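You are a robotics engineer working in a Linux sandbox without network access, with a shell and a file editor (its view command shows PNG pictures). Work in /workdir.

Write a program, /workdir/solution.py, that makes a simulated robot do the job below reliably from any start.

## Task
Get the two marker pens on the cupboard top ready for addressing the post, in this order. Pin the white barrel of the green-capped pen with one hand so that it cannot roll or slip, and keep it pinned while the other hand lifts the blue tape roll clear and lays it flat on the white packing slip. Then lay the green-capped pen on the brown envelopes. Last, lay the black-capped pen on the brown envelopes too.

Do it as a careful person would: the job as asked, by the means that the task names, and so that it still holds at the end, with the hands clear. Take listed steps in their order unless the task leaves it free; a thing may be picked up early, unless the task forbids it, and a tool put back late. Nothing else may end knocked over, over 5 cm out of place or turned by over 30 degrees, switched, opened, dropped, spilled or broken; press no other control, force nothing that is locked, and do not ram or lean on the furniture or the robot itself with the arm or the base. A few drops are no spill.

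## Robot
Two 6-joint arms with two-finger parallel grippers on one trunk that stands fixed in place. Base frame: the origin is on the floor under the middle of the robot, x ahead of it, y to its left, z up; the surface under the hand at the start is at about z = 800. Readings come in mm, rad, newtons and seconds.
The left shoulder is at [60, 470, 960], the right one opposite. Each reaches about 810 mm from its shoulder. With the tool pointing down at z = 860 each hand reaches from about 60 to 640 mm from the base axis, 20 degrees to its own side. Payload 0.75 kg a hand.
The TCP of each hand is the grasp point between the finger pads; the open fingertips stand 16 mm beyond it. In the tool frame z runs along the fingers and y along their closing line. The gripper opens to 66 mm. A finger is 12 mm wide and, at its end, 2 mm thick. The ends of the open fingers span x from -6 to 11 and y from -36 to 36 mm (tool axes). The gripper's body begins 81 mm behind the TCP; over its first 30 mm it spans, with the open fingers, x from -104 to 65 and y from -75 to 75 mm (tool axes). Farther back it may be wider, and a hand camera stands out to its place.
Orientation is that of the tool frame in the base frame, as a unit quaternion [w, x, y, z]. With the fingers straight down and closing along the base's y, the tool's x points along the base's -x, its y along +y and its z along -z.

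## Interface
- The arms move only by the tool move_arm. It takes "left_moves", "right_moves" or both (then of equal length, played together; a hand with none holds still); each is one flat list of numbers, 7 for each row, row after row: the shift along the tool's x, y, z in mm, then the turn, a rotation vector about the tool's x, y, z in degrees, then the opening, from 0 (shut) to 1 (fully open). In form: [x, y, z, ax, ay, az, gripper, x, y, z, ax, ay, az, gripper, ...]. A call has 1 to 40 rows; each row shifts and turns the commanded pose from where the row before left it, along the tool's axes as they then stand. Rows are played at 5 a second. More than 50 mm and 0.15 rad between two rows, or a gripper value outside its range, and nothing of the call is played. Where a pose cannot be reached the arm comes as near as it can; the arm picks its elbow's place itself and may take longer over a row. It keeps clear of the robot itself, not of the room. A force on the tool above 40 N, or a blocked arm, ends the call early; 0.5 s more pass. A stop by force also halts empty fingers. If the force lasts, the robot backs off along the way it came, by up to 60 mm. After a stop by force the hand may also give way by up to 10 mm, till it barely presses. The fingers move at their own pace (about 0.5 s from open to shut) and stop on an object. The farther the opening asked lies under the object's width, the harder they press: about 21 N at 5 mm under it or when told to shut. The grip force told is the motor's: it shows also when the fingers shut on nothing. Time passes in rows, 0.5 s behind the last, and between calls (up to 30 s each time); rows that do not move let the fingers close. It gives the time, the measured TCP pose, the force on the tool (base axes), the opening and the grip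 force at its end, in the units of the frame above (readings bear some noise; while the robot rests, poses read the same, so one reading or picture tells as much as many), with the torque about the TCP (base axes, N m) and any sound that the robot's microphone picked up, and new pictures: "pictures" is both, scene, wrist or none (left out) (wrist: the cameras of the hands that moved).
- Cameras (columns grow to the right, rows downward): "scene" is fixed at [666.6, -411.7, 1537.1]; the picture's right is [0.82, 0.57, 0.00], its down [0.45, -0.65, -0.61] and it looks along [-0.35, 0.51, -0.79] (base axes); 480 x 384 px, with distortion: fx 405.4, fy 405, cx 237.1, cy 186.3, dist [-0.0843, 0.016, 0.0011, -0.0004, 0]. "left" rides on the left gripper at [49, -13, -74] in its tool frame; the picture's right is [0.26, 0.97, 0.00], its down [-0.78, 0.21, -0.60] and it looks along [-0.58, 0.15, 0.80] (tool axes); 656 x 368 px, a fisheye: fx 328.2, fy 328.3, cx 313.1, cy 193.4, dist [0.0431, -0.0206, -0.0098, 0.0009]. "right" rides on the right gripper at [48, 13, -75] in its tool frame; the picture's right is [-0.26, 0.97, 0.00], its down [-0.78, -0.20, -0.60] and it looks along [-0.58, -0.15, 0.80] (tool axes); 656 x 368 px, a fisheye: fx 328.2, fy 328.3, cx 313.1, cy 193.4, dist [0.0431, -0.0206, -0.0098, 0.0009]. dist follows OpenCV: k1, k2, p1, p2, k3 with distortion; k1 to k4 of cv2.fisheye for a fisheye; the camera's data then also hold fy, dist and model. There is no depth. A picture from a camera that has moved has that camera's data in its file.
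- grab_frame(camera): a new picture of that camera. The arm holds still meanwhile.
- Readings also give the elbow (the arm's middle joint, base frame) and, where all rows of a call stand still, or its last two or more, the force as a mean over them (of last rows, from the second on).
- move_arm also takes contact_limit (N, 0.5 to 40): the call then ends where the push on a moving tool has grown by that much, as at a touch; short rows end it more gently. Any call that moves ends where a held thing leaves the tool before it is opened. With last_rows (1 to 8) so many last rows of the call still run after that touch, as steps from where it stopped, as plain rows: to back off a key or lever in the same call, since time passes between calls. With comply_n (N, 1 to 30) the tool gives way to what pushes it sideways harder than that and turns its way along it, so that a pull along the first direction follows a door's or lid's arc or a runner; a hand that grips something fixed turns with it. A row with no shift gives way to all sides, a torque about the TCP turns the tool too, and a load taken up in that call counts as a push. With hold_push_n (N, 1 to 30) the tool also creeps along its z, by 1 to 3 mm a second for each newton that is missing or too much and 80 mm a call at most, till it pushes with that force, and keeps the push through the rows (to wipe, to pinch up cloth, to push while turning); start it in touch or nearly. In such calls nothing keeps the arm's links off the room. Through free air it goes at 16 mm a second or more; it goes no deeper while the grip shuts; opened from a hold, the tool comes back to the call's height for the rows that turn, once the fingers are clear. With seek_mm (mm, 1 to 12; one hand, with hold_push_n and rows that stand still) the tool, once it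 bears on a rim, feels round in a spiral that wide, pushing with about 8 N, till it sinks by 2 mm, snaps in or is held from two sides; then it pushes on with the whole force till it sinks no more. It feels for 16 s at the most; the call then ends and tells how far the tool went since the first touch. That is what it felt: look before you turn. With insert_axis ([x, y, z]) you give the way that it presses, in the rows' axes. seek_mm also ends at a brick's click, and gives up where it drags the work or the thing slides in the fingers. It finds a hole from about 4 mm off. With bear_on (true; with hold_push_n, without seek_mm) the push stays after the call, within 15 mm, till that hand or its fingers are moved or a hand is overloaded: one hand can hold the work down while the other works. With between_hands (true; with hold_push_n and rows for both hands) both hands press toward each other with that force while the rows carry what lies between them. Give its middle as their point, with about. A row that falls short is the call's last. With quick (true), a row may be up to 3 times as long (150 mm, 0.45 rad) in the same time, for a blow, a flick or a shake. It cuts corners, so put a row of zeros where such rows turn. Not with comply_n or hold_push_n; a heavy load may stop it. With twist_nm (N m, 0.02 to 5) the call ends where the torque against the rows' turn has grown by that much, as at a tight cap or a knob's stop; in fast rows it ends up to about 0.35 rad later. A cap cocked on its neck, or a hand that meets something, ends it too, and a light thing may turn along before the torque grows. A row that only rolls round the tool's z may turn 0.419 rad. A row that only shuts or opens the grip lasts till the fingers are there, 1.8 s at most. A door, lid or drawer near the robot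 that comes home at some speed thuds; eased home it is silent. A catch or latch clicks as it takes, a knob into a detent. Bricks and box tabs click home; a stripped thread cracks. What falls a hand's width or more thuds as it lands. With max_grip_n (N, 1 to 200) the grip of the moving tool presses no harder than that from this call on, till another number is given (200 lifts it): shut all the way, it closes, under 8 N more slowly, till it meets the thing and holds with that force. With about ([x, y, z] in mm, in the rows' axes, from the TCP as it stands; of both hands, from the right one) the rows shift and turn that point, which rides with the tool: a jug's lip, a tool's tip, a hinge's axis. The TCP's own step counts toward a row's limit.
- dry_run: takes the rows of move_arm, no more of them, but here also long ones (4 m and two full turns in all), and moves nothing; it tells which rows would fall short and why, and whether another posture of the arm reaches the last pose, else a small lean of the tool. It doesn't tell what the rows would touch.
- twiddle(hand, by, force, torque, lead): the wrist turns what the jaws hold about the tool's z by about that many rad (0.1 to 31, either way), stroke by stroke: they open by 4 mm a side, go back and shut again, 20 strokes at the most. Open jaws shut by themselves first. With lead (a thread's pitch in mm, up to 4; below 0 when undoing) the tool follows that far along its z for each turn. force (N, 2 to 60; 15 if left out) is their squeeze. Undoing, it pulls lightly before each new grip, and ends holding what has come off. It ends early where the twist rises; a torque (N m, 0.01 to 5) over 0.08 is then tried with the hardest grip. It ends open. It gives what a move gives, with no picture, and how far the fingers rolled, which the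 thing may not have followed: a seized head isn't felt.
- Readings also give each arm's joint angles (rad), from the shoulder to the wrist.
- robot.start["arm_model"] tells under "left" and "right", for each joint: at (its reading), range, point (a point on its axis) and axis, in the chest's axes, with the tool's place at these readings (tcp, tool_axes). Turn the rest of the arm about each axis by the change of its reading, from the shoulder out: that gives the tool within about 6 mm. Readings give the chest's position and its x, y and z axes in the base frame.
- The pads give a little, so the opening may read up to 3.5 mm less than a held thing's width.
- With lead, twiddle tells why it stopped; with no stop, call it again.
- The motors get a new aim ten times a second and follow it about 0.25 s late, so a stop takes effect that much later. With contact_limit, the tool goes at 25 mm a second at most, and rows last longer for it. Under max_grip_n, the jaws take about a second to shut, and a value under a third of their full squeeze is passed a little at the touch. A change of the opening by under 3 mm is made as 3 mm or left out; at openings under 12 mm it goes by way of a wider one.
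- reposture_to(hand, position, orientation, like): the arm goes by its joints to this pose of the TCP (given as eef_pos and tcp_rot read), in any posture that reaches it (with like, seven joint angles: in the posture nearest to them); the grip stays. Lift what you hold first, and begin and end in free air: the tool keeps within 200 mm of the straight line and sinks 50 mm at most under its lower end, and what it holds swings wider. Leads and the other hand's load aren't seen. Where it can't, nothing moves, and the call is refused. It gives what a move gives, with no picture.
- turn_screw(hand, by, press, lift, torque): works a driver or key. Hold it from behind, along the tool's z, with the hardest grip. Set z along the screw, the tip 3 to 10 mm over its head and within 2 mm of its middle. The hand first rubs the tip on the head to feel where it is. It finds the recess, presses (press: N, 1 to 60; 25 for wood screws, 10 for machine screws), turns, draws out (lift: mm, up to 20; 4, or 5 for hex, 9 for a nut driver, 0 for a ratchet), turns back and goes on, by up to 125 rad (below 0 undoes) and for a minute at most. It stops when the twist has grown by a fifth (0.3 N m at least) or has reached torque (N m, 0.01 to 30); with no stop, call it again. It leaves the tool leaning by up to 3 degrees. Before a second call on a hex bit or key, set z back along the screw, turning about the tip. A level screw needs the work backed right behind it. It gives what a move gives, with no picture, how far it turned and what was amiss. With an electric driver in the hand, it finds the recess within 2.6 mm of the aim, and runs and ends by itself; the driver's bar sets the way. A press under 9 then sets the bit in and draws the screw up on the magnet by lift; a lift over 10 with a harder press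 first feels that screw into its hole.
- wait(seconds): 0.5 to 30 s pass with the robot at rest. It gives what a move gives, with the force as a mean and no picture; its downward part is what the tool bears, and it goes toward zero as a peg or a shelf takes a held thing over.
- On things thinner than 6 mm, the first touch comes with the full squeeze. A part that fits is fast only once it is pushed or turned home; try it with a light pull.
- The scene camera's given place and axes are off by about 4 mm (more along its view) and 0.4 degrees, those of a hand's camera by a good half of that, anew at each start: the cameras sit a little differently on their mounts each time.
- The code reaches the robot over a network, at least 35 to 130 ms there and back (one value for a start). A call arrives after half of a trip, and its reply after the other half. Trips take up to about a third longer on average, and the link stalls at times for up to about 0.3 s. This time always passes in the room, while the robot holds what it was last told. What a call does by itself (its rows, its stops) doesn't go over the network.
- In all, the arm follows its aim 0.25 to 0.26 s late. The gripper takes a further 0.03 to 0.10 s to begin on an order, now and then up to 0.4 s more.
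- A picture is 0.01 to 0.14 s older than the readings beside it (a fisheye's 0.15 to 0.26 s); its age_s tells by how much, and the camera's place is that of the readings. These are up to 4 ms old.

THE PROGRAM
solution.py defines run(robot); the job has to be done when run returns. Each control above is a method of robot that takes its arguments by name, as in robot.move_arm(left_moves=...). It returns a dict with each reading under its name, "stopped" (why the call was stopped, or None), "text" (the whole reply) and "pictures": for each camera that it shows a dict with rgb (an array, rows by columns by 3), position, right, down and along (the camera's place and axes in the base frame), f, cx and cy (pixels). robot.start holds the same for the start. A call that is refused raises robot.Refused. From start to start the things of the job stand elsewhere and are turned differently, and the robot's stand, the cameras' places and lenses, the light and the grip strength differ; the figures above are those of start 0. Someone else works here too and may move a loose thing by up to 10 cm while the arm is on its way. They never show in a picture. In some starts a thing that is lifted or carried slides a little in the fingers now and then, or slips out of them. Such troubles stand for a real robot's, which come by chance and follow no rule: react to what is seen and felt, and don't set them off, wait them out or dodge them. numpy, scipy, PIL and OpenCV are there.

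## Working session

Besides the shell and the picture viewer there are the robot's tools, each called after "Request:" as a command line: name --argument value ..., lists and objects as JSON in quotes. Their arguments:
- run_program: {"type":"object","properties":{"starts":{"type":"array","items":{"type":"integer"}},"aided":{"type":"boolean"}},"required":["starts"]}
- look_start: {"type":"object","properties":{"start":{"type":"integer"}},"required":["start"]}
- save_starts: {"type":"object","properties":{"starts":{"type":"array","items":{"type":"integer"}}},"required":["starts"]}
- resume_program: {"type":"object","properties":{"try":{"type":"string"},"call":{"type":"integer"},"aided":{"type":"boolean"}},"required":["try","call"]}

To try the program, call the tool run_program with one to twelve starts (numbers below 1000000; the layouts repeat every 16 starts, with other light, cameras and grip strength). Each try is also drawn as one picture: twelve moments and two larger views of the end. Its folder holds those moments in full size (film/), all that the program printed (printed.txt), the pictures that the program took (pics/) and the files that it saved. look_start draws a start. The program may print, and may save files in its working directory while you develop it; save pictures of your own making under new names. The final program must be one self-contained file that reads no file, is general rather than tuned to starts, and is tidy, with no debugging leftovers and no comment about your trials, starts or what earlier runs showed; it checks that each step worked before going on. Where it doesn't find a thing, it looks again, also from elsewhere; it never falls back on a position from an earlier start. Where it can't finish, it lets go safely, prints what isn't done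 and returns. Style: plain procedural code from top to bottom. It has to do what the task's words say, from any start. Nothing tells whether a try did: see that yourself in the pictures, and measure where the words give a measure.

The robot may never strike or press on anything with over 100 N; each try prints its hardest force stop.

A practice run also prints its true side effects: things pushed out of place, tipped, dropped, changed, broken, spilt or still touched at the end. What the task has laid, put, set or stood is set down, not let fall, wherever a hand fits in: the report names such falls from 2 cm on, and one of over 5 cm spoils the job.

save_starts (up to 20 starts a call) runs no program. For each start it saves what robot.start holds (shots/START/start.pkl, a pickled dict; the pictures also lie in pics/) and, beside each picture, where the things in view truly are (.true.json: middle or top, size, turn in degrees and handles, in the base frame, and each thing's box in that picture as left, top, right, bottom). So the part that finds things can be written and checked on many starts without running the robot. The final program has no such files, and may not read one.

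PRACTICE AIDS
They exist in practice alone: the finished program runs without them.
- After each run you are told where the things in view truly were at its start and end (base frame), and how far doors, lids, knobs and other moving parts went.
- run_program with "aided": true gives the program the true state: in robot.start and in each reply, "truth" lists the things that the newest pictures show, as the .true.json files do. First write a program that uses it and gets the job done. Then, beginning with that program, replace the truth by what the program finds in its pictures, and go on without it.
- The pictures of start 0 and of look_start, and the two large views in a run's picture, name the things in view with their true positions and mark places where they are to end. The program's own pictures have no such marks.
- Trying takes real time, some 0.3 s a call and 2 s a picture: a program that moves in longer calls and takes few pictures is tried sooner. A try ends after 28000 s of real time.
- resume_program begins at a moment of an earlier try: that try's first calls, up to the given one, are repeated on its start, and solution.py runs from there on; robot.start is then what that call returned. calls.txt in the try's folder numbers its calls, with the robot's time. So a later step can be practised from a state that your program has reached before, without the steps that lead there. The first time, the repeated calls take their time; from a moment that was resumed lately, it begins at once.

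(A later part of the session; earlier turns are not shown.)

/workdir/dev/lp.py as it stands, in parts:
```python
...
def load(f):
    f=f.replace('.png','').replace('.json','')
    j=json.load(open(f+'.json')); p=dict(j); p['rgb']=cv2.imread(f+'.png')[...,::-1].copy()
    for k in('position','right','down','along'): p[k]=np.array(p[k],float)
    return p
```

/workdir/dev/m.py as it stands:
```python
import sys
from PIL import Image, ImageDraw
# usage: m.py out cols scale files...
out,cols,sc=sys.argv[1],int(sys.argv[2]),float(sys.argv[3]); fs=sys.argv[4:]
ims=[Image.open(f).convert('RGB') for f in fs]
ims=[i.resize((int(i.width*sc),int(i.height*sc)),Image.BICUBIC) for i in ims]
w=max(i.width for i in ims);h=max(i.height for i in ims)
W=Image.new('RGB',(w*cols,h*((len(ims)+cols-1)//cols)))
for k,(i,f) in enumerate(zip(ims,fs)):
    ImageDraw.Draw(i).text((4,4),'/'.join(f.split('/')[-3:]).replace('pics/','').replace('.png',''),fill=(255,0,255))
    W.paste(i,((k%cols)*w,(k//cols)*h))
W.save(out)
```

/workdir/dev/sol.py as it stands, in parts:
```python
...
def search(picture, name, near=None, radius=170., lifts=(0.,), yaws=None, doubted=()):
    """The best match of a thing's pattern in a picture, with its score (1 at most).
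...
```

```bash
cd /workdir; cat dev/sol.py | sed -n 1,520p
```

```text
"""Pins the green-capped pen, lays the tape roll on the packing slip, then lays both pens on the envelopes.

Lengths are in mm and angles in rad, in the base frame. A tool pose is a point p and a matrix R of its axes.
The scene camera tells roughly where a thing is. A hand's camera guides the last stretch, since it shares the
errors of the hand's readings, and heights are found by touch.
"""
import itertools
from types import SimpleNamespace

import cv2
import numpy as np
from scipy.optimize import minimize
from scipy.spatial.transform import Rotation

STEPS = ('pin the green-capped pen', 'lay the tape roll on the packing slip',
         'lay the green-capped pen on the envelopes', 'lay the black-capped pen on the envelopes')
UP = np.array([0., 0., 1.])

# The cupboard top and the things. A pen's own x runs from its plug to its cap.
TOP = 800.
WORKSPACE = np.array([[300., -460.], [750., 600.]])
PENS = ('green', 'black')
LABEL = {'green': 'green-capped pen', 'black': 'black-capped pen', 'tape': 'tape roll',
         'slip': 'packing slip', 'envelopes': 'bundle of envelopes'}
PEN_HALF, PEN_RADIUS, CAP_FROM, PLUG_TO = 67.5, 9., 19., -60.
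TAPE_OUTER, TAPE_BLUE, TAPE_INNER = 56., 41., 38.
PROPPED = 10.  # how much higher the tape's middle is while it leans on the pen
HEIGHT = {'green': 18., 'black': 18., 'tape': 25., 'slip': 0., 'envelopes': 14.}
OUTLINE = {'green': (58.5, 0., 9.), 'black': (58.5, 0., 9.), 'tape': (0., 0., TAPE_OUTER),
           'slip': (52.5, 74., 0.), 'envelopes': (112., 57., 0.)}  # half length, half width, rounding

# Seeing.
CELL = 2.  # of the top views
LIFTS = (-8., 4., 16.)  # heights at which a thing is sought in a hand's pictures, as the hand's own is uncertain
SAME = 35.  # two cameras' sightings of a thing differ by less than this unless it has moved
SURE = {'green': 0.66, 'black': 0.64, 'tape': 0.5, 'slip': 0.42, 'envelopes': 0.5}  # least score of a find
DOUBT = 0.1  # what a place's score loses each time that the thing was sought there in vain

# The robot.
SHOULDER = {'left': np.array([60., 470., 960.]), 'right': np.array([60., -470., 960.])}
OTHER = {'left': 'right', 'right': 'left'}
UPPER_ARM, FOREARM, WRIST_TO_TCP = 306., 300., 200.
EASY_REACH, FULL_REACH = 587., 596.  # from shoulder to wrist
TIPS = np.array([2.5, 0., 16.])  # between the fingertips, in the tool frame
SIGHT = {'left': np.array([-0.45, 0.13, 0.88]), 'right': np.array([-0.45, -0.13, 0.88])}  # from camera to tips
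OPEN, AROUND, NARROW = 66., 46., 32.
HAND = np.array([[[-4, 23, 0], [9, 27, 16]], [[-4, -27, 0], [9, -23, 16]],  # the fingertips, as boxes in the tool frame
                 [[-12, -40, -81], [16, 40, -15]], [[-30, -75, -111], [30, 75, -81]],  # the fingers and their rail
                 [[-35, -35, -230], [35, 35, -81]], [[30, -30, -115], [68, 30, -68]],  # the wrist and the camera
                 [[-115, -32, -150], [-35, 32, -85]]], float)  # the housing opposite the camera
HAND_POINTS = np.array([point for low, high in HAND for point in itertools.product(*np.linspace(low, high, 3).T)])

# Handling.
BITE = 6.5  # how far the fingertips reach below the middle of what they grip
GAP = 4.5  # between the fingertips and what a gripped pen lies on
NEAR, CARRY, TRAVEL = 30., 46., 160.
ATTEMPTS = 10


class Unfinished(Exception):
    """A step cannot be done; the message says why."""


# ---------------------------------------------------------------- geometry

def turn(axis, angle=1.):
    return cv2.Rodrigues(np.asarray(axis, float) * angle)[0]


def level(angle):
    return np.array([np.cos(angle), np.sin(angle), 0.])


def bearing(vector):
    return np.arctan2(vector[1], vector[0])


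def wrap(angle):
    return (angle + np.pi) % (2 * np.pi) - np.pi


def apart(a, b):
    return np.hypot(a[0] - b[0], a[1] - b[1])


def place(centre, yaw=0., **more):
    return SimpleNamespace(**{'centre': np.array(centre, float), 'yaw': yaw, 'lean': np.eye(3), 'afar': False, 'roll': 0., **more})


def outside(name, thing, points):
    """How far points lie outside a thing's outline, seen from above (negative inside)."""
    length, width, rounding = OUTLINE[name]
    beyond = abs((points - thing.centre) @ turn(UP, thing.yaw))[..., :2] - (length, width)
    return np.linalg.norm(np.maximum(beyond, 0), axis=-1) + np.minimum(beyond.max(-1), 0) - rounding


def pen_axis(pen):
    return pen.centre + np.outer(np.linspace(-PEN_HALF, PEN_HALF, 9), level(pen.yaw))


def change(name, before, after):
    """How far a thing has shifted and turned between two sightings, as a length."""
    period = 2 * np.pi if name in PENS else np.pi
    turned = abs((after.yaw - before.yaw + period / 2) % period - period / 2)
    return apart(before.centre, after.centre) + (0 if name in ('tape', 'slip') else PEN_HALF * turned)


# ---------------------------------------------------------------- pictures

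def project(picture, points):
    """The pixels at which points appear."""
    axes = np.array([picture['right'], picture['down'], picture['along']])
    x, y, z = np.moveaxis((points - picture['position']) @ axes.T, -1, 0)
    k = picture['dist']
    off_axis = np.hypot(x, y) + 1e-9
    angle = np.arctan2(off_axis, z)
    if picture['model'] == 'fisheye':
        angle = np.minimum(angle, 1.3)
        radius = angle * np.polyval([k[3], k[2], k[1], k[0], 1], angle ** 2)
    else:
        slope = np.tan(np.minimum(angle, 0.9))
        radius = slope * np.polyval([k[4], k[1], k[0], 1], slope ** 2)
    return np.stack([picture['cx'] + picture['f'] * radius * x / off_axis,
                     picture['cy'] + picture['fy'] * radius * y / off_axis], -1).astype(np.float32)


def soft(value, width):
    return np.clip(value / width, -1, 1).astype(np.float32)


def disc(radius):
    return cv2.getStructuringElement(cv2.MORPH_ELLIPSE, (2 * radius + 1, 2 * radius + 1))


def patches(mask, least_area, margin):
    """The large connected patches of a mask, widened by a margin."""
    _, labels, stats, _ = cv2.connectedComponentsWithStats(mask.astype(np.uint8))
    large = mask & (stats[labels, cv2.CC_STAT_AREA] > least_area)
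    return cv2.dilate(large.astype(np.uint8), disc(margin)) > 0


def colours(picture, name):
    """Maps from -1 to 1 of the colours in a picture, and 'clear': 0 where something may hide the named thing."""
    rgb = cv2.GaussianBlur(picture['rgb'].astype(np.float32), (0, 0), 0.6) + 4
    light = rgb.mean(2)
    grey = rgb.min(2) > 0.7 * rgb.max(2)
    rgb /= np.median(rgb[grey & (light > np.percentile(light[grey], 70))], axis=0)
    light = rgb.mean(2)
    r, g, b = np.moveaxis(np.log(rgb), -1, 0)
    tint = np.ptp([r, g, b], axis=0)
    maps = {'green': soft(np.minimum(g - r, g - b) - 0.11, 0.07),
            'blue': soft(np.minimum(b - r - 0.28, b - g - 0.12), 0.1),
            'brown': soft(np.minimum.reduce([r - b - 0.27, 0.85 - r + b, 2 * (r - g) - 0.1]), 0.1),
            'grey': soft(0.25 - tint, 0.06),
            'black': np.minimum(soft(0.46 - light, 0.14), soft(0.22 - tint, 0.06)),
            'white': np.minimum(soft(light - 0.46, 0.14), soft(0.15 - tint, 0.06)),
            'tone': np.log(light)}
    scale = min(2.3, picture['f'] / abs(picture['position'][2] - TOP))
    dark = cv2.morphologyEx((maps['black'] > 0.3).astype(np.uint8), cv2.MORPH_OPEN, disc(1)) > 0
    hidden = patches(dark, 2200 * scale ** 2, 2)
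    if name != 'tape':
        hidden |= patches(maps['blue'] > 0, 600 * scale ** 2, int(4 * scale) + 1)
    maps['clear'] = (~hidden).astype(np.float32)
    return maps


def pattern(name, u, v):
    """What a thing looks like from above: (colour, weight, region) in its own coordinates u and v."""
    def box(u0, u1, v0, v1):
        return (u0 <= u) & (u <= u1) & (v0 <= v) & (v <= v1)

    def band(inner, outer):
        beyond = np.maximum(abs(u) - OUTLINE[name][0], abs(v) - OUTLINE[name][1])
        return (inner <= beyond) & (beyond <= outer)

    if name == 'tape':
        r = np.hypot(u, v)
        return [('blue', 0.6, (r > TAPE_BLUE + 2) & (r < TAPE_OUTER - 2)),
                ('blue', -0.25, (r > 25) & (r < TAPE_INNER)), ('blue', -0.15, (r > 66) & (r < 85))]
    if name == 'envelopes':
        return [('brown', 0.25, band(-60, -10)), ('brown', 0.4, band(-10, 0)), ('brown', -0.35, band(0, 12))]
    if name == 'slip':
        heading = box(-43, 43, 58, 66) | box(-43, 43, 41, 47)
        return [('tone', 0.35, band(-6, 0)), ('tone', -0.4, band(0, 7)), ('tone', -0.25, heading)]
    return [(name, 0.4, box(CAP_FROM + 1, PEN_HALF - 1, -7, 7)), (name, 0.2, box(-PEN_HALF, PLUG_TO, -6, 6)),
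            ('white', 0.15, box(PLUG_TO + 4, CAP_FROM - 6, -6, 6)),
            (name, -0.25, box(-85, 85, -22, 22) & ~box(-74, 74, -13, 13))]


def top_view(picture, maps, name, points):
    """The colour maps laid on a level grid of points; 0 wherever they tell nothing about the named thing."""
    pixels = project(picture, points)
    view = {key: cv2.remap(value, pixels, None, cv2.INTER_LINEAR) for key, value in maps.items()}
    clear = view['clear']
    if name == 'green':
        green = cv2.morphologyEx((view['green'] > 0).astype(np.uint8), cv2.MORPH_CLOSE, disc(3)) > 0
        clear = clear * ~patches(green, 2600 / CELL ** 2, 2)
    if name == 'black':  # small or glossy parts are only darker than what lies round them
        darker = cv2.morphologyEx(view['tone'], cv2.MORPH_BLACKHAT, disc(9))
        view['black'] = np.maximum(view['black'], np.minimum(soft(darker - 0.38, 0.2), view['grey']))
    if name == 'slip':
        clear = clear * (view['white'] > 0)
        around = cv2.GaussianBlur(view['tone'] * clear, (0, 0), 4) / (cv2.GaussianBlur(clear, (0, 0), 4) + 1e-3)
        view['tone'] = soft(view['tone'] - around, 0.025)
    return {key: value * clear for key, value in view.items()}


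def search(picture, name, near=None, radius=170., lifts=(0.,), yaws=None, doubted=()):
    """The best match of a thing's pattern in a picture, with its score (1 at most).

    It is sought within a radius of a point or else anywhere, raised off the top by each of the lifts.
    Each doubted point lowers the score around it.
    """
    maps = colours(picture, name)
    half = 126. if name == 'envelopes' else 96.
    low, high = WORKSPACE if near is None else (near[:2] - radius, near[:2] + radius)
    x, y = np.meshgrid(*[np.arange(a - half, b + half, CELL) for a, b in zip(low, high)], indexing='ij')
    allowed = (x > WORKSPACE[0, 0]) & (x < WORKSPACE[1, 0]) & (y > WORKSPACE[0, 1]) & (y < WORKSPACE[1, 1])
    if near is not None:
        allowed &= np.hypot(x - near[0], y - near[1]) < radius
    handicap = 2. * ~allowed + sum(DOUBT * (np.hypot(x - point[0], y - point[1]) < 60) for point in doubted)
    face = TOP + (PEN_RADIUS if name in PENS else HEIGHT[name])
    views = [top_view(picture, maps, name, np.dstack([x, y, np.full_like(x, face + lift)])) for lift in lifts]
    dx, dy = np.meshgrid(*[np.arange(-half, half + 1, CELL)] * 2, indexing='ij')
    if yaws is None:
        yaws = np.radians(np.arange(0, {'tape': 1, 'envelopes': 180}.get(name, 360), 4))
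    best = place(UP, score=-1.)
    for yaw in yaws:
        kernels = {}
        c, s = np.cos(yaw), np.sin(yaw)
        for colour, weight, region in pattern(name, c * dx + s * dy, c * dy - s * dx):
            kernels[colour] = kernels.get(colour, 0) + np.float32(weight * region / region.sum())
        for lift, view in zip(lifts, views):
            score = sum(cv2.filter2D(view[colour], -1, kernel) for colour, kernel in kernels.items()) - handicap
            at = np.unravel_index(score.argmax(), score.shape)
            if score[at] > best.score:
                best = place([x[at], y[at], TOP + lift + HEIGHT[name] / 2], yaw, score=float(score[at]))
    return best


def solids(name):
    """The convex parts of a pen or the tape as points in its own frame, each with the weight of its colour."""
    around = np.linspace(0, 2 * np.pi, 36, endpoint=False)

    def rod(radius, *ends):
        return np.array([[radius * np.cos(a), radius * np.sin(a), end] for end in ends for a in around])

    if name == 'tape':
        half = HEIGHT[name] / 2
        return [(1, rod(TAPE_OUTER, -half, half)), (0, rod(TAPE_BLUE, half))]
    return [(1, rod(PEN_RADIUS - 0.5, CAP_FROM, PEN_HALF)[:, ::-1]),
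            (0, rod(PEN_RADIUS - 1, PLUG_TO, CAP_FROM)[:, ::-1]),
            (2, rod(PEN_RADIUS - 1, -PEN_HALF, PLUG_TO)[:, ::-1])]


def fit(picture, name, guess):
    """Shifts and turns a pen or the tape till it covers its colour in a close picture.

    The result's 'agreement' runs up to 1 when all that shows of it has the right colour.
    """
    maps = colours(picture, name)
    colour = maps['blue' if name == 'tape' else name] * maps['clear']
    sight = guess.centre - picture['position']
    distance = np.linalg.norm(sight)
    area = (4000 if name == 'tape' else 1100) * (picture['f'] / distance) ** 2
    parts = solids(name)

    def moved(q):
        centre = guess.centre + 4 * np.array([q[0], q[1], 0]) + 8 * q[2] * sight / distance
        if name == 'tape':
            return place(centre, lean=turn([q[3], q[4], 0], 0.08))
        return place(centre, guess.yaw + 0.05 * q[3])

    def drawn(thing):
        axes = thing.lean @ turn(UP, thing.yaw)
        placed = [(weight, thing.centre + points @ axes.T) for weight, points in parts]
        canvas = np.zeros(colour.shape, np.float32)
        for weight, points in sorted(placed, key=lambda part: -np.linalg.norm(part[1].mean(0) - picture['position'])):
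            outline = np.round(16 * cv2.convexHull(project(picture, points))).astype(np.int32)
            cv2.fillConvexPoly(canvas, outline, weight, shift=4)
        return canvas

    def misfit(q):
        return 0.003 * q @ q - np.vdot(drawn(moved(q)), colour) / area

    q = np.zeros(5)
    for size in (1.5, 0.5):
        options = {'initial_simplex': q + size * np.eye(6, 5), 'xatol': 0.05, 'fatol': 1e-3, 'maxfev': 300}
        q = minimize(misfit, q, method='Nelder-Mead', options=options).x
    thing = moved(q)
    canvas = drawn(thing)
    thing.agreement = np.vdot(canvas, colour) / (np.vdot(canvas, maps['clear']) + 0.05 * area)
    return thing


# ---------------------------------------------------------------- the arms

def tool_axes(heading, pitch=0., roll=0.):
    """Fingers down with the camera's side toward the heading; a positive pitch leans the wrist away from it."""
    return turn(UP, heading) @ turn([1, 0, 0], roll) @ turn([0, 1, 0], -pitch) * [1, -1, -1]


def posture(hand, p, R):
    """The arm at a tool pose: its stretch and azimuth, and the wrist's swivel, bend and twist."""
    arm = p - WRIST_TO_TCP * R[:, 2] - SHOULDER[hand]
    stretch, azimuth = np.linalg.norm(arm), bearing(arm)
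    droop = np.arccos(min(1., (stretch ** 2 + FOREARM ** 2 - UPPER_ARM ** 2) / (2 * stretch * FOREARM)))
    rise = np.arcsin(arm[2] / stretch) - droop
    forearm = level(azimuth) * np.cos(rise) + UP * np.sin(rise)
    hinge = np.cross(forearm, R[:, 2])
    return SimpleNamespace(stretch=stretch, azimuth=azimuth, bend=np.arccos(np.clip(forearm @ R[:, 2], -1, 1)),
                           swivel=np.arctan2(hinge[2] / np.cos(rise), hinge @ level(azimuth + np.pi / 2)),
                           twist=np.arctan2(hinge @ R[:, 0], hinge @ R[:, 1]))


def tool_angles(hand, p, R):
    """Heading, pitch and roll, the heading counted so that turning between two of them stays in the wrist's range."""
    heading, roll, pitch = Rotation.from_matrix(R * [1, -1, -1]).as_euler('ZXY')
    arm = posture(hand, p, R)
    about = arm.azimuth - arm.twist + np.pi
    return np.array([about + wrap(heading - about), -pitch, roll])


def within_reach(hand, p, R):
    """The point p, drawn in toward the shoulder as far as the arm needs."""
    arm = p - WRIST_TO_TCP * R[:, 2] - SHOULDER[hand]
    excess = np.hypot(arm[0], arm[1]) - np.sqrt(FULL_REACH ** 2 - arm[2] ** 2)
    return p - max(0., excess) * level(bearing(arm))


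def pose(bot, hand):
    w, x, y, z = bot.last[hand + '_tcp_rot']
    return np.array(bot.last[hand + '_eef_pos'], float), Rotation.from_quat([x, y, z, w]).as_matrix()


def holding(bot, hand):
    return bot.opening[hand] == 0 and 9 < bot.last[hand + '_width'] < 24


def play(bot, hand, rows, **options):
    """Plays rows of six numbers with the hand's present opening; False if they were stopped."""
    for first in range(0, len(rows), 40):
        moves = [float(value) for row in rows[first:first + 40] for value in (*row, bot.opening[hand] / OPEN)]
        bot.last = bot.robot.move_arm(**{hand + '_moves': moves}, **options)
        if bot.last['stopped']:
            return False
    return True


def grip(bot, hand, opening):
    bot.opening[hand] = opening
    play(bot, hand, np.zeros((4, 6)))


def glide(bot, hand, p, R, step=25.):
    """One move from where the tool is read to a pose; the soft joints leave it somewhat short."""
    p0, R0 = here, axes = pose(bot, hand)
    angles0, angles1 = tool_angles(hand, p0, R0), tool_angles(hand, p, R)
    count = 1 + int(max(np.linalg.norm(p - p0) / step, abs(angles1 - angles0).sum() / 0.11))
    rows = []
    for share in np.arange(1, count + 1) / count:
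        next_axes = tool_axes(*(angles0 + share * (angles1 - angles0)))
        shift = within_reach(hand, p0 + share * (p - p0), next_axes) - here
        shift *= min(1., 48 / (np.linalg.norm(shift) + 1e-9))
        rows.append([*axes.T @ shift, *Rotation.from_matrix(axes.T @ next_axes).as_rotvec(degrees=True)])
        here, axes = here + shift, next_axes
    return play(bot, hand, rows)


def go(bot, hand, p, R, tolerance=5., step=25.):
    """Glides to a pose till the readings are there."""
    p = within_reach(hand, p, R)
    for _ in range(4):
        glide(bot, hand, p, R, step)
        if np.linalg.norm(pose(bot, hand)[0] - p) < tolerance:
            break
    if np.linalg.norm(pose(bot, hand)[0] - p) > tolerance + 30:
        raise Unfinished(f'the {hand} arm is blocked')


def creep(bot, hand, p, R):
    """Goes straight up or down to a pose in short steps, keeping to the line; False if something is in the way."""
    sense = np.sign(p[2] - pose(bot, hand)[0][2])
    for _ in range(30):
        here = pose(bot, hand)[0]
        way = sense * (p[2] - here[2])
        if way < (1 if sense < 0 else 4):
            return True
        shift = (p - here) * [1, 1, 0] + sense * min(10., 0.6 * way + 1) * UP
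        if sense < 0 and way < 10:
            # Drawing in reverses the shoulder, whose friction then lets the tool sag.
            outward = level(posture(hand, here, R).azimuth)
            shift -= min(0., shift @ outward + 0.7) * outward
        free = glide(bot, hand, here + shift, R, 6.) and bot.last[hand + '_contact_force'][2] < 18
        if sense < 0 and not free:
            return False
    return False


def press_down(bot, hand, force, **options):
    """Lets the tool sink till it bears on something with a light force, and tells its height there."""
    for _ in range(4):
        before, R = pose(bot, hand)
        play(bot, hand, np.zeros((20, 6)), hold_push_n=force, insert_axis=(R.T @ -UP).tolist(), **options)
        if before[2] - pose(bot, hand)[0][2] < 1:
            break
    return pose(bot, hand)[0][2]


def on_free_side(bot, hand, point, distance):
    """The point, shifted if need be to the hand's own side of the pinning hand, by that distance at least."""
    if bot.pinning != OTHER[hand]:
        return point
    side = np.array([0., np.sign(SHOULDER[hand][1]), 0.])
    return point + side * max(0., distance - side @ (point - pose(bot, bot.pinning)[0]))


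def travel(bot, hand, p, R):
    """Takes the empty hand to a pose. On a long way it draws back and turns upright, high over the near edge."""
    bot.opening[hand] = OPEN
    here, axes = pose(bot, hand)
    if here[2] < TOP + 80:
        go(bot, hand, here + (TOP + 95 - here[2]) * UP, axes, 15., 15.)
    angles = tool_angles(hand, here, axes), tool_angles(hand, p, R)
    if apart(here, p) > 150 or abs(angles[1][0] - angles[0][0]) > 0.5:
        for point, (heading, _, _) in zip((here, p), angles):
            high = np.array([min(point[0], 420.), point[1], max(point[2], TOP + TRAVEL)])
            go(bot, hand, on_free_side(bot, hand, high, 160.), tool_axes(heading), 35., 35.)
    go(bot, hand, p, R, 8.)


def park(bot, hand):
    spot = np.array([230., 200. * np.sign(SHOULDER[hand][1]), 1020.])
    if np.linalg.norm(pose(bot, hand)[0] - spot) > 30:
        travel(bot, hand, spot, tool_axes(np.pi))


# ---------------------------------------------------------------- finding things

def snap(bot, camera):
    return bot.robot.grab_frame(camera=camera)['pictures'][camera]


def on_envelopes(bot, point):
    return 'envelopes' in bot.known and outside('envelopes', bot.known['envelopes'], point) < 0


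def note(bot, name, thing):
    """Keeps a sighting. Its height follows from what the thing rests on, which is surer than a picture's depth."""
    if name != 'tape':
        raised = name in PENS and on_envelopes(bot, thing.centre)
        thing.centre[2] = TOP + HEIGHT[name] / 2 + raised * HEIGHT['envelopes']
    elif not thing.afar:
        thing.centre[2] = TOP + HEIGHT[name] / 2 + TAPE_OUTER * np.hypot(*thing.lean[:2, 2])
    if name == 'envelopes':
        for pen in PENS:
            if pen in bot.known and on_envelopes(bot, bot.known[pen].centre):
                bot.known[pen].centre += thing.centre - bot.known[name].centre
    bot.known[name] = thing


def sighting(bot, picture, name, near, radius=170., ease=0.):
    """The thing as a picture shows it, or None. A match close to where it is expected needs less of a score."""
    afar = picture['model'] != 'fisheye'
    lifts = LIFTS if not afar else (PROPPED if name == 'tape' and not bot.pinning else 0.,)
    found = search(picture, name, near, radius, lifts, doubted=bot.doubted[name] if afar else ())
    if near is not None:
        ease += 0.15 * max(0., 1 - apart(found.centre, near) / 80)
    if found.score < SURE[name] - ease:
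        return None
    if not afar:
        return found if name in ('slip', 'envelopes') else fit(picture, name, found)
    centre, sight = found.centre + bot.offset, found.centre - picture['position']
    if name in PENS and on_envelopes(bot, centre):
        centre += sight * HEIGHT['envelopes'] / sight[2]
    return place(centre, found.yaw, afar=True, score=found.score)


def spot_in(bot, picture, name, near, radius=170., ease=0.):
    """Searches a picture and keeps what it finds; False if that is nothing."""
    found = sighting(bot, picture, name, near, radius, ease)
    if found:
        note(bot, name, found)
    return bool(found)


def calibrate(bot, seen, felt):
    """Corrects the scene camera's sightings, past and future, toward where a hand has had the same thing.

    The hand errs too, so they go halfway, but end 10 mm from it at most.
    """
    if seen.afar:
        correction = (felt.centre - seen.centre) * [1, 1, 0] * (1 - 10 / max(20., apart(seen.centre, felt.centre)))
        bot.offset += correction
        for thing in bot.known.values():
            thing.centre += correction * thing.afar


def find(bot, name, near=None, radius=220., ease=0.):
    """Finds a thing anew: with the scene camera, else from above with the free hands, nearest places first."""
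    hands = [hand for hand in OTHER if hand != bot.pinning]
    for hand in hands:
        park(bot, hand)
    before = bot.known.get(name)
    if before and before.afar:
        bot.doubted[name].append(before.centre - bot.offset)
    found = sighting(bot, snap(bot, 'scene'), name, near, radius, ease)
    if found and not (before and change(name, before, found) < 25):
        note(bot, name, found)
        return
    points = [np.array([x, y, TOP]) for x in (440., 610.) for y in np.arange(-300., 451., 125.)]
    points = sorted(points + ([] if near is None else [near]),
                    key=lambda point: apart(point, [600., 0.] if near is None else near))
    for number, point in enumerate(points):
        hand = min(hands, key=lambda side: apart(point, SHOULDER[side]))
        if apart(point, on_free_side(bot, hand, point, 110.)) > 0:
            continue
        if OTHER[hand] in hands:
            park(bot, OTHER[hand])
        R = tool_axes(bearing(SHOULDER[hand] - point), -np.clip((point[0] - 400) / 550, 0, 0.45))
```

```bash
cd /workdir; cat dev/sol.py | sed -n 520,1100p
```

```text
        R = tool_axes(bearing(SHOULDER[hand] - point), -np.clip((point[0] - 400) / 550, 0, 0.45))
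        travel(bot, hand, point - R @ (200 * SIGHT[hand] + [35., 0., 0.]), R)
        for camera in (hand, 'scene'):
            wide = near is None or number > 3
            if spot_in(bot, snap(bot, camera), name, None if wide else near, radius, -0.06 if wide else ease):
                return
    raise Unfinished(f'the {LABEL[name]} is not to be found')


def hover(hand, centre, R, distance=100.):
    """Where the tool has to be for its camera to see a point between the open fingers."""
    p = centre - R @ (TIPS + distance * SIGHT[hand])
    return p + max(0., TOP + 85 - p[2]) * UP


def view(bot, hand, name, R):
    """Looks at a thing from close by with the tool turned as given. Gives the picture, or None if it is not there."""
    centre = bot.known[name].centre
    p = hover(hand, centre + 25 * R[:, 0], R, 120.) if name == 'envelopes' else hover(hand, centre, R)
    travel(bot, hand, p, R)
    picture = snap(bot, hand)
    if spot_in(bot, picture, name, centre):
        return picture
    find(bot, name, centre)
    return None


def confirm(bot, hand, name):
    """Corrects the place of a pen or the tape from just above it, where only part of it shows."""
    expected = bot.known[name]
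    picture = snap(bot, hand)
    lift = expected.centre[2] - TOP - HEIGHT[name] / 2
    guess = search(picture, name, expected.centre, 22., lift + np.array([-10., 0., 10.]), [expected.yaw])
    found = fit(picture, name, guess)
    if found.agreement < 0.4 or change(name, expected, found) > 28:
        return False
    note(bot, name, found)
    return True


def has_moved(bot, name):
    """Looks with the scene camera whether the slip or the envelopes, which may be partly hidden, lie elsewhere now."""
    expected, picture = bot.known[name], snap(bot, 'scene')
    unmoved = search(picture, name, expected.centre - bot.offset, 12. if expected.afar else 28.,
                     yaws=expected.yaw + np.radians([-8, -4, 0, 4, 8]))
    found = sighting(bot, picture, name, expected.centre, 130., 0.1)
    if found and found.score > unmoved.score + 0.12:
        note(bot, name, found)
        return True
    return False


# ---------------------------------------------------------------- planning

def tool_pose(thing, hold, skew=0., roll=0.):
    """The tool's pose for gripping a thing.

    A hold says how far from its centre the thing is gripped, how the tool is turned to it and the tool's pitch.
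    The skew turns the gripped point round the tape; a pen gripped askew swivels into line.
    """
    R = tool_axes(thing.yaw + skew + hold.turn, hold.pitch, roll)
    tips = R @ TIPS
    height = -BITE - tips[2] + 5.5 * abs(R[2, 0]) + 12 * abs(R[2, 1])
    shift = height * UP - (tips - R[:, 2] * (tips[2] + height) / R[2, 2]) * [1, 1, 0]
    point = hold.offset * level(thing.yaw + (0 if hold.swivels else skew))
    return thing.centre + thing.lean @ (point + shift), thing.lean @ R


def holds(name):
    """The ways to hold a pen or the tape, each with a cost."""
    if name == 'tape':
        return [(abs(pitch) / 8, SimpleNamespace(offset=(TAPE_OUTER + TAPE_INNER) / 2, turn=side,
                                                 pitch=np.radians(pitch), swivels=False))
                for side in (np.pi / 2, -np.pi / 2) for pitch in range(-30, 31, 10)]
    return [(abs(pitch - 8) / 25 + max(0, abs(pitch) - 28) / 8 + abs(offset) / 20,
             SimpleNamespace(offset=offset, turn=side, pitch=np.radians(pitch), swivels=True))
            for side in (0., np.pi) for pitch in (-46, -39, -30, -20, -10, 0, 10, 20, 29, 36)
            for offset in (0., -15., 15., -30., 30., -45., 45., -55., 55.)]


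def slants(name):
    """The skews and rolls with which a pen or the tape may be gripped, each with a cost."""
    if name == 'tape':
        return [(0., (np.radians(skew), 0.)) for skew in range(0, 360, 15)]
    return [((skew / 16) ** 2 + (roll / 7) ** 2, (np.radians(skew), np.radians(roll)))
            for skew in range(-60, 61, 10) for roll in range(-12, 13, 6)]


def hand_gap(points, p, R):
    """How near points come to a hand at the given pose."""
    local = ((points - p) @ R)[:, None]
    return np.linalg.norm(np.maximum(np.maximum(HAND[:, 0] - local, local - HAND[:, 1]), 0), axis=2).min()


def awkwardness(bot, hand, name, thing, p, R):
    """The cost of a tool pose at a thing, infinite out of reach.

    It rises near the arm's limits, near other things and the pinning hand, and near a pose that has just failed.
    """
    arm = posture(hand, p + 20 * UP, R)
    if arm.stretch > EASY_REACH or abs(arm.twist) > 2.75 or arm.bend < 0.4 or abs(arm.swivel) > 1.45:
        return np.inf
    points = p + HAND_POINTS @ R.T
    if points[HAND_POINTS[:, 2] < -60, 2].min() < thing.centre[2]:
        return np.inf
    overhang = points[:, 0].max() - max(590., p[0] + 40)  # toward whatever stands at the back of the top
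    cost = max(0., (arm.stretch - 550) / 30, (arm.stretch - 574) / 7)
    cost += 2 * max(0., abs(arm.twist) - 2.3) + max(0., overhang) / 12
    low = points[points[:, 2] < TOP + 55]
    for other, neighbour in bot.known.items():
        top = neighbour.centre[2] + HEIGHT[other] / 2 + PROPPED * (other == 'tape')
        if other != name and top > thing.centre[2] - 4:
            room = np.maximum(outside(other, neighbour, low), low[:, 2] - top).min(initial=np.inf)
            cost += max(0., (5 if other in PENS else 14) - room) / 3
    for centre, axes in bot.failed_grips:
        if apart(centre, thing.centre) < SAME:
            cost += 3 * max(0., np.trace(axes.T @ R) - 2)
    if bot.pinning:
        poses = np.vstack([points, points + CARRY * UP, points + hover(hand, thing.centre, R) - p])
        cost += max(0., 45 - hand_gap(poses, *pose(bot, bot.pinning))) ** 2 / 100
    return cost


def cheapest(options, extra_cost):
    """Of (cost, option) pairs, the one with the least sum of its cost and its extra cost."""
    best = (np.inf, None)
    for cost, option in sorted(options, key=lambda pair: pair[0]):
        if cost >= best[0]:
            break
        best = min(best, (cost + extra_cost(option), option), key=lambda pair: pair[0])
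    return best


def best_pick(bot, hand, name, hold):
    thing = bot.known[name]
    return cheapest(slants(name), lambda slant: awkwardness(bot, hand, name, thing, *tool_pose(thing, hold, *slant)))


def best_lay(bot, hand, name, hold, spots, start):
    """The best of the spots for laying a thing that is held so, coming from the tool pose start."""
    heading = tool_angles(hand, *start)[0]

    def lay_cost(spot):
        p, R = tool_pose(spot, hold, 0., spot.roll)
        cost = awkwardness(bot, hand, name, spot, p, R)
        return cost if cost == np.inf else cost + 0.6 * abs(tool_angles(hand, p, R)[0] - heading)

    return cheapest(spots, lay_cost)


def plan_move(bot, hand, name, spots):
    """The best way for a hand to take a thing to one of the spots, with its cost."""
    def planned(hold):
        cost, slant = best_pick(bot, hand, name, hold)
        if slant is None:
            return np.inf, None
        lay_cost, spot = best_lay(bot, hand, name, hold, spots, tool_pose(bot.known[name], hold, *slant))
        return cost + lay_cost, SimpleNamespace(hand=hand, hold=hold, slant=slant, spot=spot)

    cost, hold = cheapest(holds(name), lambda option: planned(option)[0])
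    return cost, hold and planned(hold)[1]


def spots_on_slip(bot):
    """The slip's middle, or if need be a little nearer to the free arm, with the tape turned any way."""
    centre = bot.known['slip'].centre + HEIGHT['tape'] / 2 * UP
    inward = level(bearing(SHOULDER[OTHER[bot.pinning]] - centre))
    return [(shift / 3, place(centre + shift * inward, np.radians(yaw)))
            for shift in (0., 8., 16.) for yaw in range(0, 360, 15)]


def spots_on_envelopes(bot, name):
    """Places for a pen that are well inside the envelopes' edges and leave room for the other pen.

    The first pen goes to the far side by preference, so that the second need not be carried over it.
    """
    envelopes = bot.known['envelopes']
    other = next(pen for pen in PENS if pen != name)
    taken = other in bot.known and on_envelopes(bot, bot.known[other].centre)
    near_side = (bot.first_place - envelopes.centre) @ level(envelopes.yaw + np.pi / 2)
    spots = []
    for u, v, skew, flip in itertools.product((0, -15, 15, -28, 28), (-36, -30, -24, -18, -10, 10, 18, 24, 30, 36),
                                              range(-16, 17, 8), (0, 180)):
        centre = envelopes.centre + turn(UP, envelopes.yaw) @ [u, v, HEIGHT['envelopes'] / 2 + PEN_RADIUS]
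        spot = place(centre, envelopes.yaw + np.radians(skew + flip))
        margin = -outside('envelopes', envelopes, pen_axis(spot)).max()
        room = outside(other, bot.known[other], pen_axis(spot)).min() if taken else abs(v) + 17
        if margin > 12 and room > 22:
            cost = max(0, 37 - margin) ** 2 / 70 + max(0, 32 - room) / 3 + abs(u) / 25
            cost += not taken and v * near_side > 0
            spots += [(cost + 40 * roll ** 2, place(centre, spot.yaw, roll=roll))
                      for roll in (0., -0.2, 0.2, -0.42, 0.42)]
    return spots


def spots_between(bot, name, hand):
    """Free places near where the green-capped pen first lay, from which the given hand can take a pen easily."""
    plain = [(cost, hold) for cost, hold in holds(name) if hold.offset == 0 and abs(hold.pitch) < 0.55]
    spots = []
    for dx, dy, yaw in itertools.product((0, 35, 70, 105), range(-140, 141, 35), range(0, 360, 20)):
        spot = place(bot.first_place + [dx, dy, 0], np.radians(yaw))
        if all(outside(other, thing, pen_axis(spot)).min() > 30 for other, thing in bot.known.items() if other != name):
            cost, _ = cheapest(plain, lambda hold: awkwardness(bot, hand, name, spot, *tool_pose(spot, hold)))
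            spots.append((cost, spot))
    return spots


def plan_relay(bot, hand, name, direct_cost):
    """A move that brings a pen nearer to the hand that is to lay it on the envelopes, if that is worth it."""
    spots = spots_between(bot, name, hand)
    cost, relay = min((plan_move(bot, side, name, spots) for side in OTHER), key=lambda pair: pair[0])
    if relay is None:
        return None
    then = SimpleNamespace(known={**bot.known, name: relay.spot}, pinning=None, failed_grips=[])
    cost += plan_move(then, hand, name, spots_on_envelopes(bot, name))[0]
    return relay if cost + 1.5 < direct_cost else None


# ---------------------------------------------------------------- handling

def let_go(bot, hand):
    """Eases the push, opens the fingers a little and draws them up and away."""
    p, R = pose(bot, hand)
    glide(bot, hand, p + 6 * UP, R)
    grip(bot, hand, NARROW)
    creep(bot, hand, p + NEAR * UP, R)


def opening_for(bot, name, plan, p):
    """How wide the fingers come down on a thing: wider if askew, narrower where they might land on its neighbour."""
    if name == 'tape':
        return AROUND
    rests_on = on_envelopes(bot, p) and outside('envelopes', bot.known['envelopes'], p) < -25
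    crowded = any(outside(other, bot.known[other], p) < 33 for other in (*PENS, 'envelopes')
                  if other != name and not (other == 'envelopes' and rests_on))
    return min(OPEN, (NARROW if crowded else AROUND) + 28 * abs(np.sin(plan.slant[0])))


def take(bot, name, plan):
    """Comes down on a thing and shuts the fingers on it; False if that failed or the thing lies otherwise."""
    hand, expected = plan.hand, bot.known[name]
    _, R = tool_pose(expected, plan.hold, *plan.slant)
    bot.failed_grips.append((expected.centre, R))
    if view(bot, hand, name, R) is None:
        return False
    p, R = tool_pose(bot.known[name], plan.hold, *plan.slant)
    if change(name, expected, bot.known[name]) > 30 or posture(hand, p, R).stretch > EASY_REACH + 6:
        return False
    go(bot, hand, p + (NEAR + 20) * UP, R, 12., 15.)
    creep(bot, hand, p + NEAR * UP, R)
    if not confirm(bot, hand, name):
        view(bot, hand, name, R)
        return False
    p, R = tool_pose(bot.known[name], plan.hold, *plan.slant)
    bot.opening[hand] = opening_for(bot, name, plan, p)
    creep(bot, hand, p + (NEAR - 12) * UP, R)
    if name in PENS:
        floor = press_down(bot, hand, 2)
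        if floor > p[2] + 13:
            return False
        p[2] = floor + max(1., GAP - abs(R[2, 1]) * bot.opening[hand] / 2)  # the lower finger rises as it shuts
        creep(bot, hand, p + 16 * UP, R)
    creep(bot, hand, p, R)
    if pose(bot, hand)[0][2] < p[2] + 5:
        grip(bot, hand, 0)
    if holding(bot, hand):
        bot.failed_grips.clear()
        return True
    let_go(bot, hand)
    return False


def carry(bot, hand, p, R):
    """Carries a thing level to a pose, turning it in mid-way; False if it has slipped out."""
    start, axes = pose(bot, hand)
    for share, turned in ((0.2, axes), (0.7, R), (1., R), (1., R)):
        aim = start + share * (p - start)
        aim[2] = max(p[2], pose(bot, hand)[0][2])
        glide(bot, hand, aim, turned, 15.)
        if not holding(bot, hand):
            return False
    if apart(pose(bot, hand)[0], p) > 40:
        raise Unfinished(f'the {hand} arm is blocked')
    return True


def bring(bot, name, plan, spots, watched=None):
    """Lifts a gripped thing, carries it to the best of the spots() and sets it down by touch; False if it slipped out.

    The spots are chosen anew if the watched thing has moved. With none in reach, it goes back to where it lay.
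    """
    hand, taken_from = plan.hand, bot.known[name]
    p, R = pose(bot, hand)
    height = p[2] + CARRY - (taken_from.centre[2] - TOP - HEIGHT[name] / 2) * (name in PENS)
    creep(bot, hand, np.array([p[0], p[1], height]), R)
    for looks_left in (2, 1, 0):
        _, spot = best_lay(bot, hand, name, plan.hold, spots(), pose(bot, hand))
        p, R = tool_pose(spot, plan.hold, 0., spot.roll) if spot else tool_pose(taken_from, plan.hold, *plan.slant)
        held = holding(bot, hand) and carry(bot, hand, np.array([p[0], p[1], height]), R)
        if not (held and watched and looks_left and has_moved(bot, watched)):
            break
    if held:
        creep(bot, hand, p + 14 * UP, R)
    if not holding(bot, hand):
        print(f'The {LABEL[name]} slipped out of the fingers.')
        del bot.known[name]
        find(bot, name, pose(bot, hand)[0] * [1, 1, 0] + TOP * UP)
        return False
    press_down(bot, hand, 2)
    let_go(bot, hand)
    spot = spot or taken_from
    note(bot, name, place(spot.centre, 0. if name == 'tape' else spot.yaw))
    return True


# ---------------------------------------------------------------- the job

def nearer_hand(bot, name):
    return min(OTHER, key=lambda hand: apart(bot.known[name].centre, SHOULDER[hand]))


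def survey(bot):
    for name in ('tape', 'envelopes', 'slip', 'black'):
        find(bot, name)
    find(bot, 'green', bot.known['tape'].centre, 110., ease=0.2)


def pin_green_pen(bot):
    """Grips the bare part of the barrel and presses it on the top, the wrist leaning away from the tape."""
    hand = OTHER[nearer_hand(bot, 'slip')]
    options = [(abs(pitch - 20) / 20 + abs(offset + 36) / 8,
                SimpleNamespace(offset=offset, turn=0., pitch=np.radians(pitch), swivels=True))
               for pitch in range(5, 36, 5) for offset in (-44., -36., -28., -20.)]
    for _ in range(ATTEMPTS):
        pen = bot.known['green']
        _, hold = cheapest(options, lambda option: awkwardness(bot, hand, 'green', pen, *tool_pose(pen, option)))
        if hold is None:
            find(bot, 'green', pen.centre)
            continue
        park(bot, OTHER[hand])
        if take(bot, 'green', SimpleNamespace(hand=hand, hold=hold, slant=(0., 0.))):
            press_down(bot, hand, 5, bear_on=True)
            if holding(bot, hand):
                bot.pinning, bot.first_place = hand, bot.known['green'].centre.copy()
                return
            let_go(bot, hand)
    raise Unfinished('the barrel could not be gripped')


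def tape_miss(bot, hand):
    """How far the tape just laid is from the slip's middle; infinite unless it lies flat."""
    laid = bot.known['tape']
    picture = view(bot, hand, 'tape', pose(bot, hand)[1])
    tape = bot.known['tape']
    park(bot, hand)
    if not has_moved(bot, 'slip') and picture:
        spot_in(bot, picture, 'slip', tape.centre, 130.)
    seen = bot.known['slip'].afar and sighting(bot, snap(bot, 'scene'), 'tape', tape.centre)
    miss = apart((seen or tape).centre, bot.known['slip'].centre)
    if seen and apart(tape.centre, laid.centre) < 20:
        calibrate(bot, seen, laid)
    return miss if tape.lean[2, 2] > np.cos(0.17) else np.inf


def lay_tape(bot):
    hand, first_seen, tolerance = OTHER[bot.pinning], bot.known['tape'], 20.
    for _ in range(ATTEMPTS):
        _, plan = plan_move(bot, hand, 'tape', spots_on_slip(bot))
        if plan is None:
            for name in ('tape', 'slip'):
                find(bot, name, bot.known[name].centre)
            continue
        if not take(bot, 'tape', plan):
            continue
        if not holding(bot, bot.pinning):
            raise Unfinished('the green-capped pen has come loose')
        if not bot.offset.any() and change('tape', first_seen, bot.known['tape']) < SAME:
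            calibrate(bot, first_seen, bot.known['tape'])
        if bring(bot, 'tape', plan, lambda: spots_on_slip(bot), 'slip'):
            if tape_miss(bot, hand) < tolerance:
                return
            tolerance = 32.  # still well on the slip, and better than handling it yet again
    raise Unfinished('the tape roll could not be reached or set down flat in the middle of the slip')


def unpin(bot):
    let_go(bot, bot.pinning)
    bot.pinning = None


def measure_envelopes(bot):
    """Places the envelopes between where the scene camera and a hand's camera see them.

    Where the two differ much, the envelopes may have been moved between the looks, so both look once more.
    """
    for limit in (SAME, 2 * SAME):
        for hand in OTHER:
            park(bot, hand)
        has_moved(bot, 'envelopes')
        seen = bot.known['envelopes']
        picture = view(bot, nearer_hand(bot, 'envelopes'), 'envelopes', tool_axes(np.pi))
        felt = bot.known['envelopes']
        if picture and apart(seen.centre, felt.centre) < limit:
            bot.known['envelopes'] = seen
            calibrate(bot, seen, felt)
            return


def rests_on_envelopes(bot, name):
    """Whether a pen lies well inside the envelopes' edges and not across the other pen."""
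    pen, other = bot.known[name], next(pen for pen in PENS if pen != name)
    beyond = outside('envelopes', bot.known['envelopes'], pen_axis(pen))
    return beyond.max() < 8 and beyond[4] < -15 and outside(other, bot.known[other], pen_axis(pen)).min() > 2


def check_envelopes(bot, hand, just_laid):
    """Looks where the envelopes lie now, and the pens that should be on them."""
    laid = place(bot.known[just_laid].centre, bot.known[just_laid].yaw)
    pens = [name for name in PENS if name == just_laid or on_envelopes(bot, bot.known[name].centre)]
    heading, pitch, _ = tool_angles(hand, *pose(bot, hand))
    twist = posture(hand, *pose(bot, hand)).twist
    heading += twist - np.clip(twist, -2.4, 2.4)
    picture = view(bot, hand, 'envelopes', tool_axes(heading, max(pitch, 0.)))
    missing = [name for name in pens if not (picture and spot_in(bot, picture, name, bot.known[name].centre, 120.))]
    for name in missing:
        find(bot, name, bot.known[name].centre)
    # All in one picture is off by the same amount, and the line on which the pen was laid tells most of it.
    across = level(laid.yaw + np.pi / 2)
    error = (laid.centre - bot.known[just_laid].centre) @ across
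    if not missing and abs(error) < 20:
        for name in (*pens, 'envelopes'):
            bot.known[name].centre += 0.7 * error * across


def lay_pen(bot, name):
    """Lays a pen on the envelopes, by way of a place on the top if no hand can well do it in one go."""
    watched = 'envelopes'
    for _ in range(ATTEMPTS):
        hand = nearer_hand(bot, 'envelopes')
        cost, plan = plan_move(bot, hand, name, spots_on_envelopes(bot, name))
        relay = plan_relay(bot, hand, name, cost) if cost > 6 else None
        if relay:
            park(bot, OTHER[relay.hand])
            if take(bot, name, relay):
                bring(bot, name, relay, lambda: [(0., relay.spot)])
            continue
        if plan is None:
            find(bot, name, bot.known[name].centre)
            continue
        park(bot, OTHER[hand])
        if take(bot, name, plan) and bring(bot, name, plan, lambda: spots_on_envelopes(bot, name), watched):
            check_envelopes(bot, hand, name)
            if rests_on_envelopes(bot, name):
                return
            watched = None
    raise Unfinished(f'the {LABEL[name]} could not be reached or set down on the envelopes')


def withdraw(bot):
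    """Sets down whatever a hand still holds and takes both hands away."""
    for hand in sorted(OTHER, key=lambda side: side == bot.pinning):
        try:
            if holding(bot, hand):
                press_down(bot, hand, 2)
                let_go(bot, hand)
            park(bot, hand)
        except (Unfinished, bot.robot.Refused) as trouble:
            print(f'The {hand} hand could not be taken away: {trouble}')


def run(robot):
    bot = SimpleNamespace(robot=robot, last=robot.start, opening={'left': OPEN, 'right': OPEN},
                          known={}, doubted={name: [] for name in LABEL}, offset=np.zeros(3),
                          pinning=None, first_place=None, failed_grips=[])
    to_do = STEPS
    try:
        survey(bot)
        pin_green_pen(bot)
        to_do = STEPS[1:]
        lay_tape(bot)
        unpin(bot)
        to_do = STEPS[2:]
        measure_envelopes(bot)
        for _ in range(3):
            lay_pen(bot, 'green')
            to_do = STEPS[3:]
            lay_pen(bot, 'black')
            if rests_on_envelopes(bot, 'green'):
                to_do = ()
                break
            print('The green-capped pen no longer lies well on the envelopes.')
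            to_do = STEPS[2:]
    except (Unfinished, robot.Refused) as trouble:
        print(f'Stopped: {trouble}.')
    withdraw(bot)
    print('Not done: ' + '; '.join(to_do) + '.' if to_do else 'All done.')
```

```bash
cd /workdir; ls -d */021_start2000 021_start2000 2>/dev/null; D=$(ls -d */021_start2000 2>/dev/null | head -1); ls $D $D/pics | head -80; sed -n 170,190p $D/calls.txt | cut -c1-200; python dev/gs.py 021
```

```text
runs/021_start2000
runs/021_start2000:
calls.txt
film
film.png
pics
printed.txt
solution.py
trace.txt

runs/021_start2000/pics:
000_left.json
000_left.png
000_right.json
000_right.png
000_scene.json
000_scene.png
005_scene.json
005_scene.png
006_scene.json
006_scene.png
007_scene.json
007_scene.png
008_scene.json
008_scene.png
009_scene.json
009_scene.png
015_right.json
015_right.png
024_right.json
024_right.png
052_left.json
052_left.png
061_left.json
061_left.png
084_scene.json
084_scene.png
108_left.json
108_left.png
113_scene.json
113_scene.png
114_scene.json
114_scene.png
129_scene.json
129_scene.png
133_right.json
133_right.png
140_right.json
140_right.png
148_right.json
148_right.png
181_scene.json
181_scene.png
202_right.json
202_right.png
208_right.json
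208_right.png
212_right.json
212_right.png
218_right.json
218_right.png
222_right.json
222_right.png
227_scene.json
227_scene.png
231_right.json
231_right.png
236_scene.json
236_scene.png
240_right.json
240_right.png
245_scene.json
245_scene.png
249_right.json
249_right.png
253_scene.json
253_scene.png
257_right.json
257_right.png
261_scene.json
261_scene.png
170 224.9 s move_arm
171 226.1 s move_arm
172 227.5 s move_arm
173 227.6 s grab_frame
174 235.3 s move_arm
175 238.6 s move_arm
176 240.8 s move_arm
177 241.6 s move_arm
178 241.7 s grab_frame
179 245.9 s move_arm
180 246.9 s move_arm
181 247.9 s move_arm
182 248.1 s grab_frame
183 249.6 s move_arm
184 250.6 s move_arm
185 252.1 s move_arm
186 252.8 s move_arm
187 253.0 s grab_frame
188 261.0 s move_arm
189 262.6 s move_arm
190 265.0 s move_arm
0 pen grips 0 clean; 0 replans
0 540 0 
540 560 0 
560 575 0 
575 583 0 
583 590 0 
590 610 0 
```

```bash
cd /workdir; P=runs/021_start2000/pics; python dev/m.py dev/v.png 2 1 $P/208_right.png $P/212_right.png $P/218_right.png $P/222_right.png; grep -n "travel right \[568,-141" -A14 runs/021_start2000/trace.txt | cut -c1-220 | head -50
```

```text
(no output)
```

View /workdir/dev/v.png

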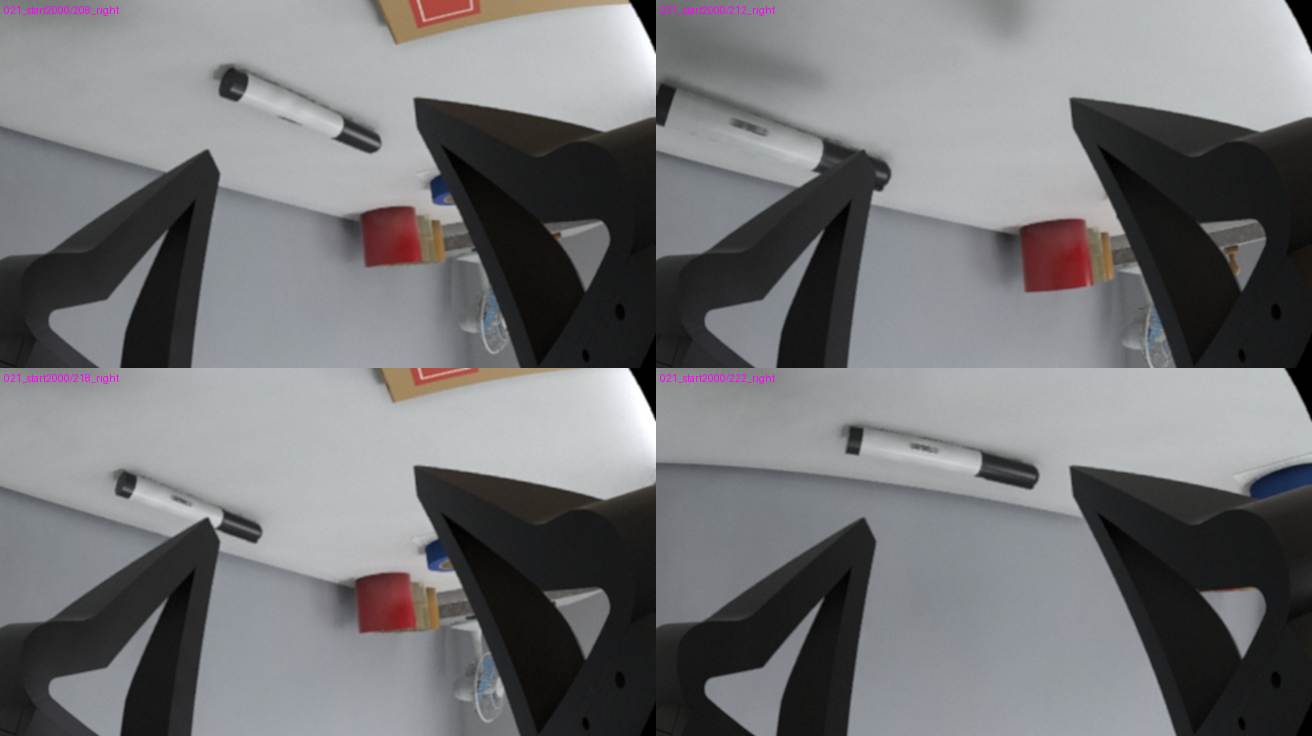

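```bash
cd /workdir; cat > dev/moves.py <<'EOF'
import glob,re,numpy as np
for f in sorted(glob.glob('runs/*/trace.txt')):
    last={}
    for l in open(f):
        m=re.search(r'fit (\w+) <.*?> -> <\[(-?\d+),(-?\d+),(-?\d+)\] y(-?\d+).*? a(-?[\d.]+)>',l)
        if m and float(m[6])>0.35:
            n=m[1];p=np.array([int(m[2]),int(m[3])]);y=int(m[5])
            if n in last and np.linalg.norm(p-last[n][0])>40: print(f.split('/')[1],n,last[n],p,y,round(np.linalg.norm(p-last[n][0])))
            last[n]=(p,y)
        m=re.search(r'bring (\w+)',l)
        if m: last.pop(m[1],None)
EOF
python dev/moves.py; python - <<'EOF'
import json,glob,numpy as np
for k in range(16):
    t=json.load(open(glob.glob(f'/workdir/shots/{k}/pics/*scene.true.json')[0]))
    t=t if isinstance(t,list) else t.get('things',t)
    if k==0: print(t[0] if isinstance(t,list) else list(t.items())[0])
    for o in (t if isinstance(t,list) else t.values()):
        if 'black' in str(o.get('name','')): print(k,{a:b for a,b in o.items() if a!='box'})
EOF
```

```text
{'name': 'marker pen', 'centre': [400.0, 39.0, 809.0], 'size': [135.0, 20.0, 18.0], 'yaw': 90.0, 'tilt': 0, 'foot_top_z': [800.0, 818.0], 'box': [234, 178, 274, 224]}
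```

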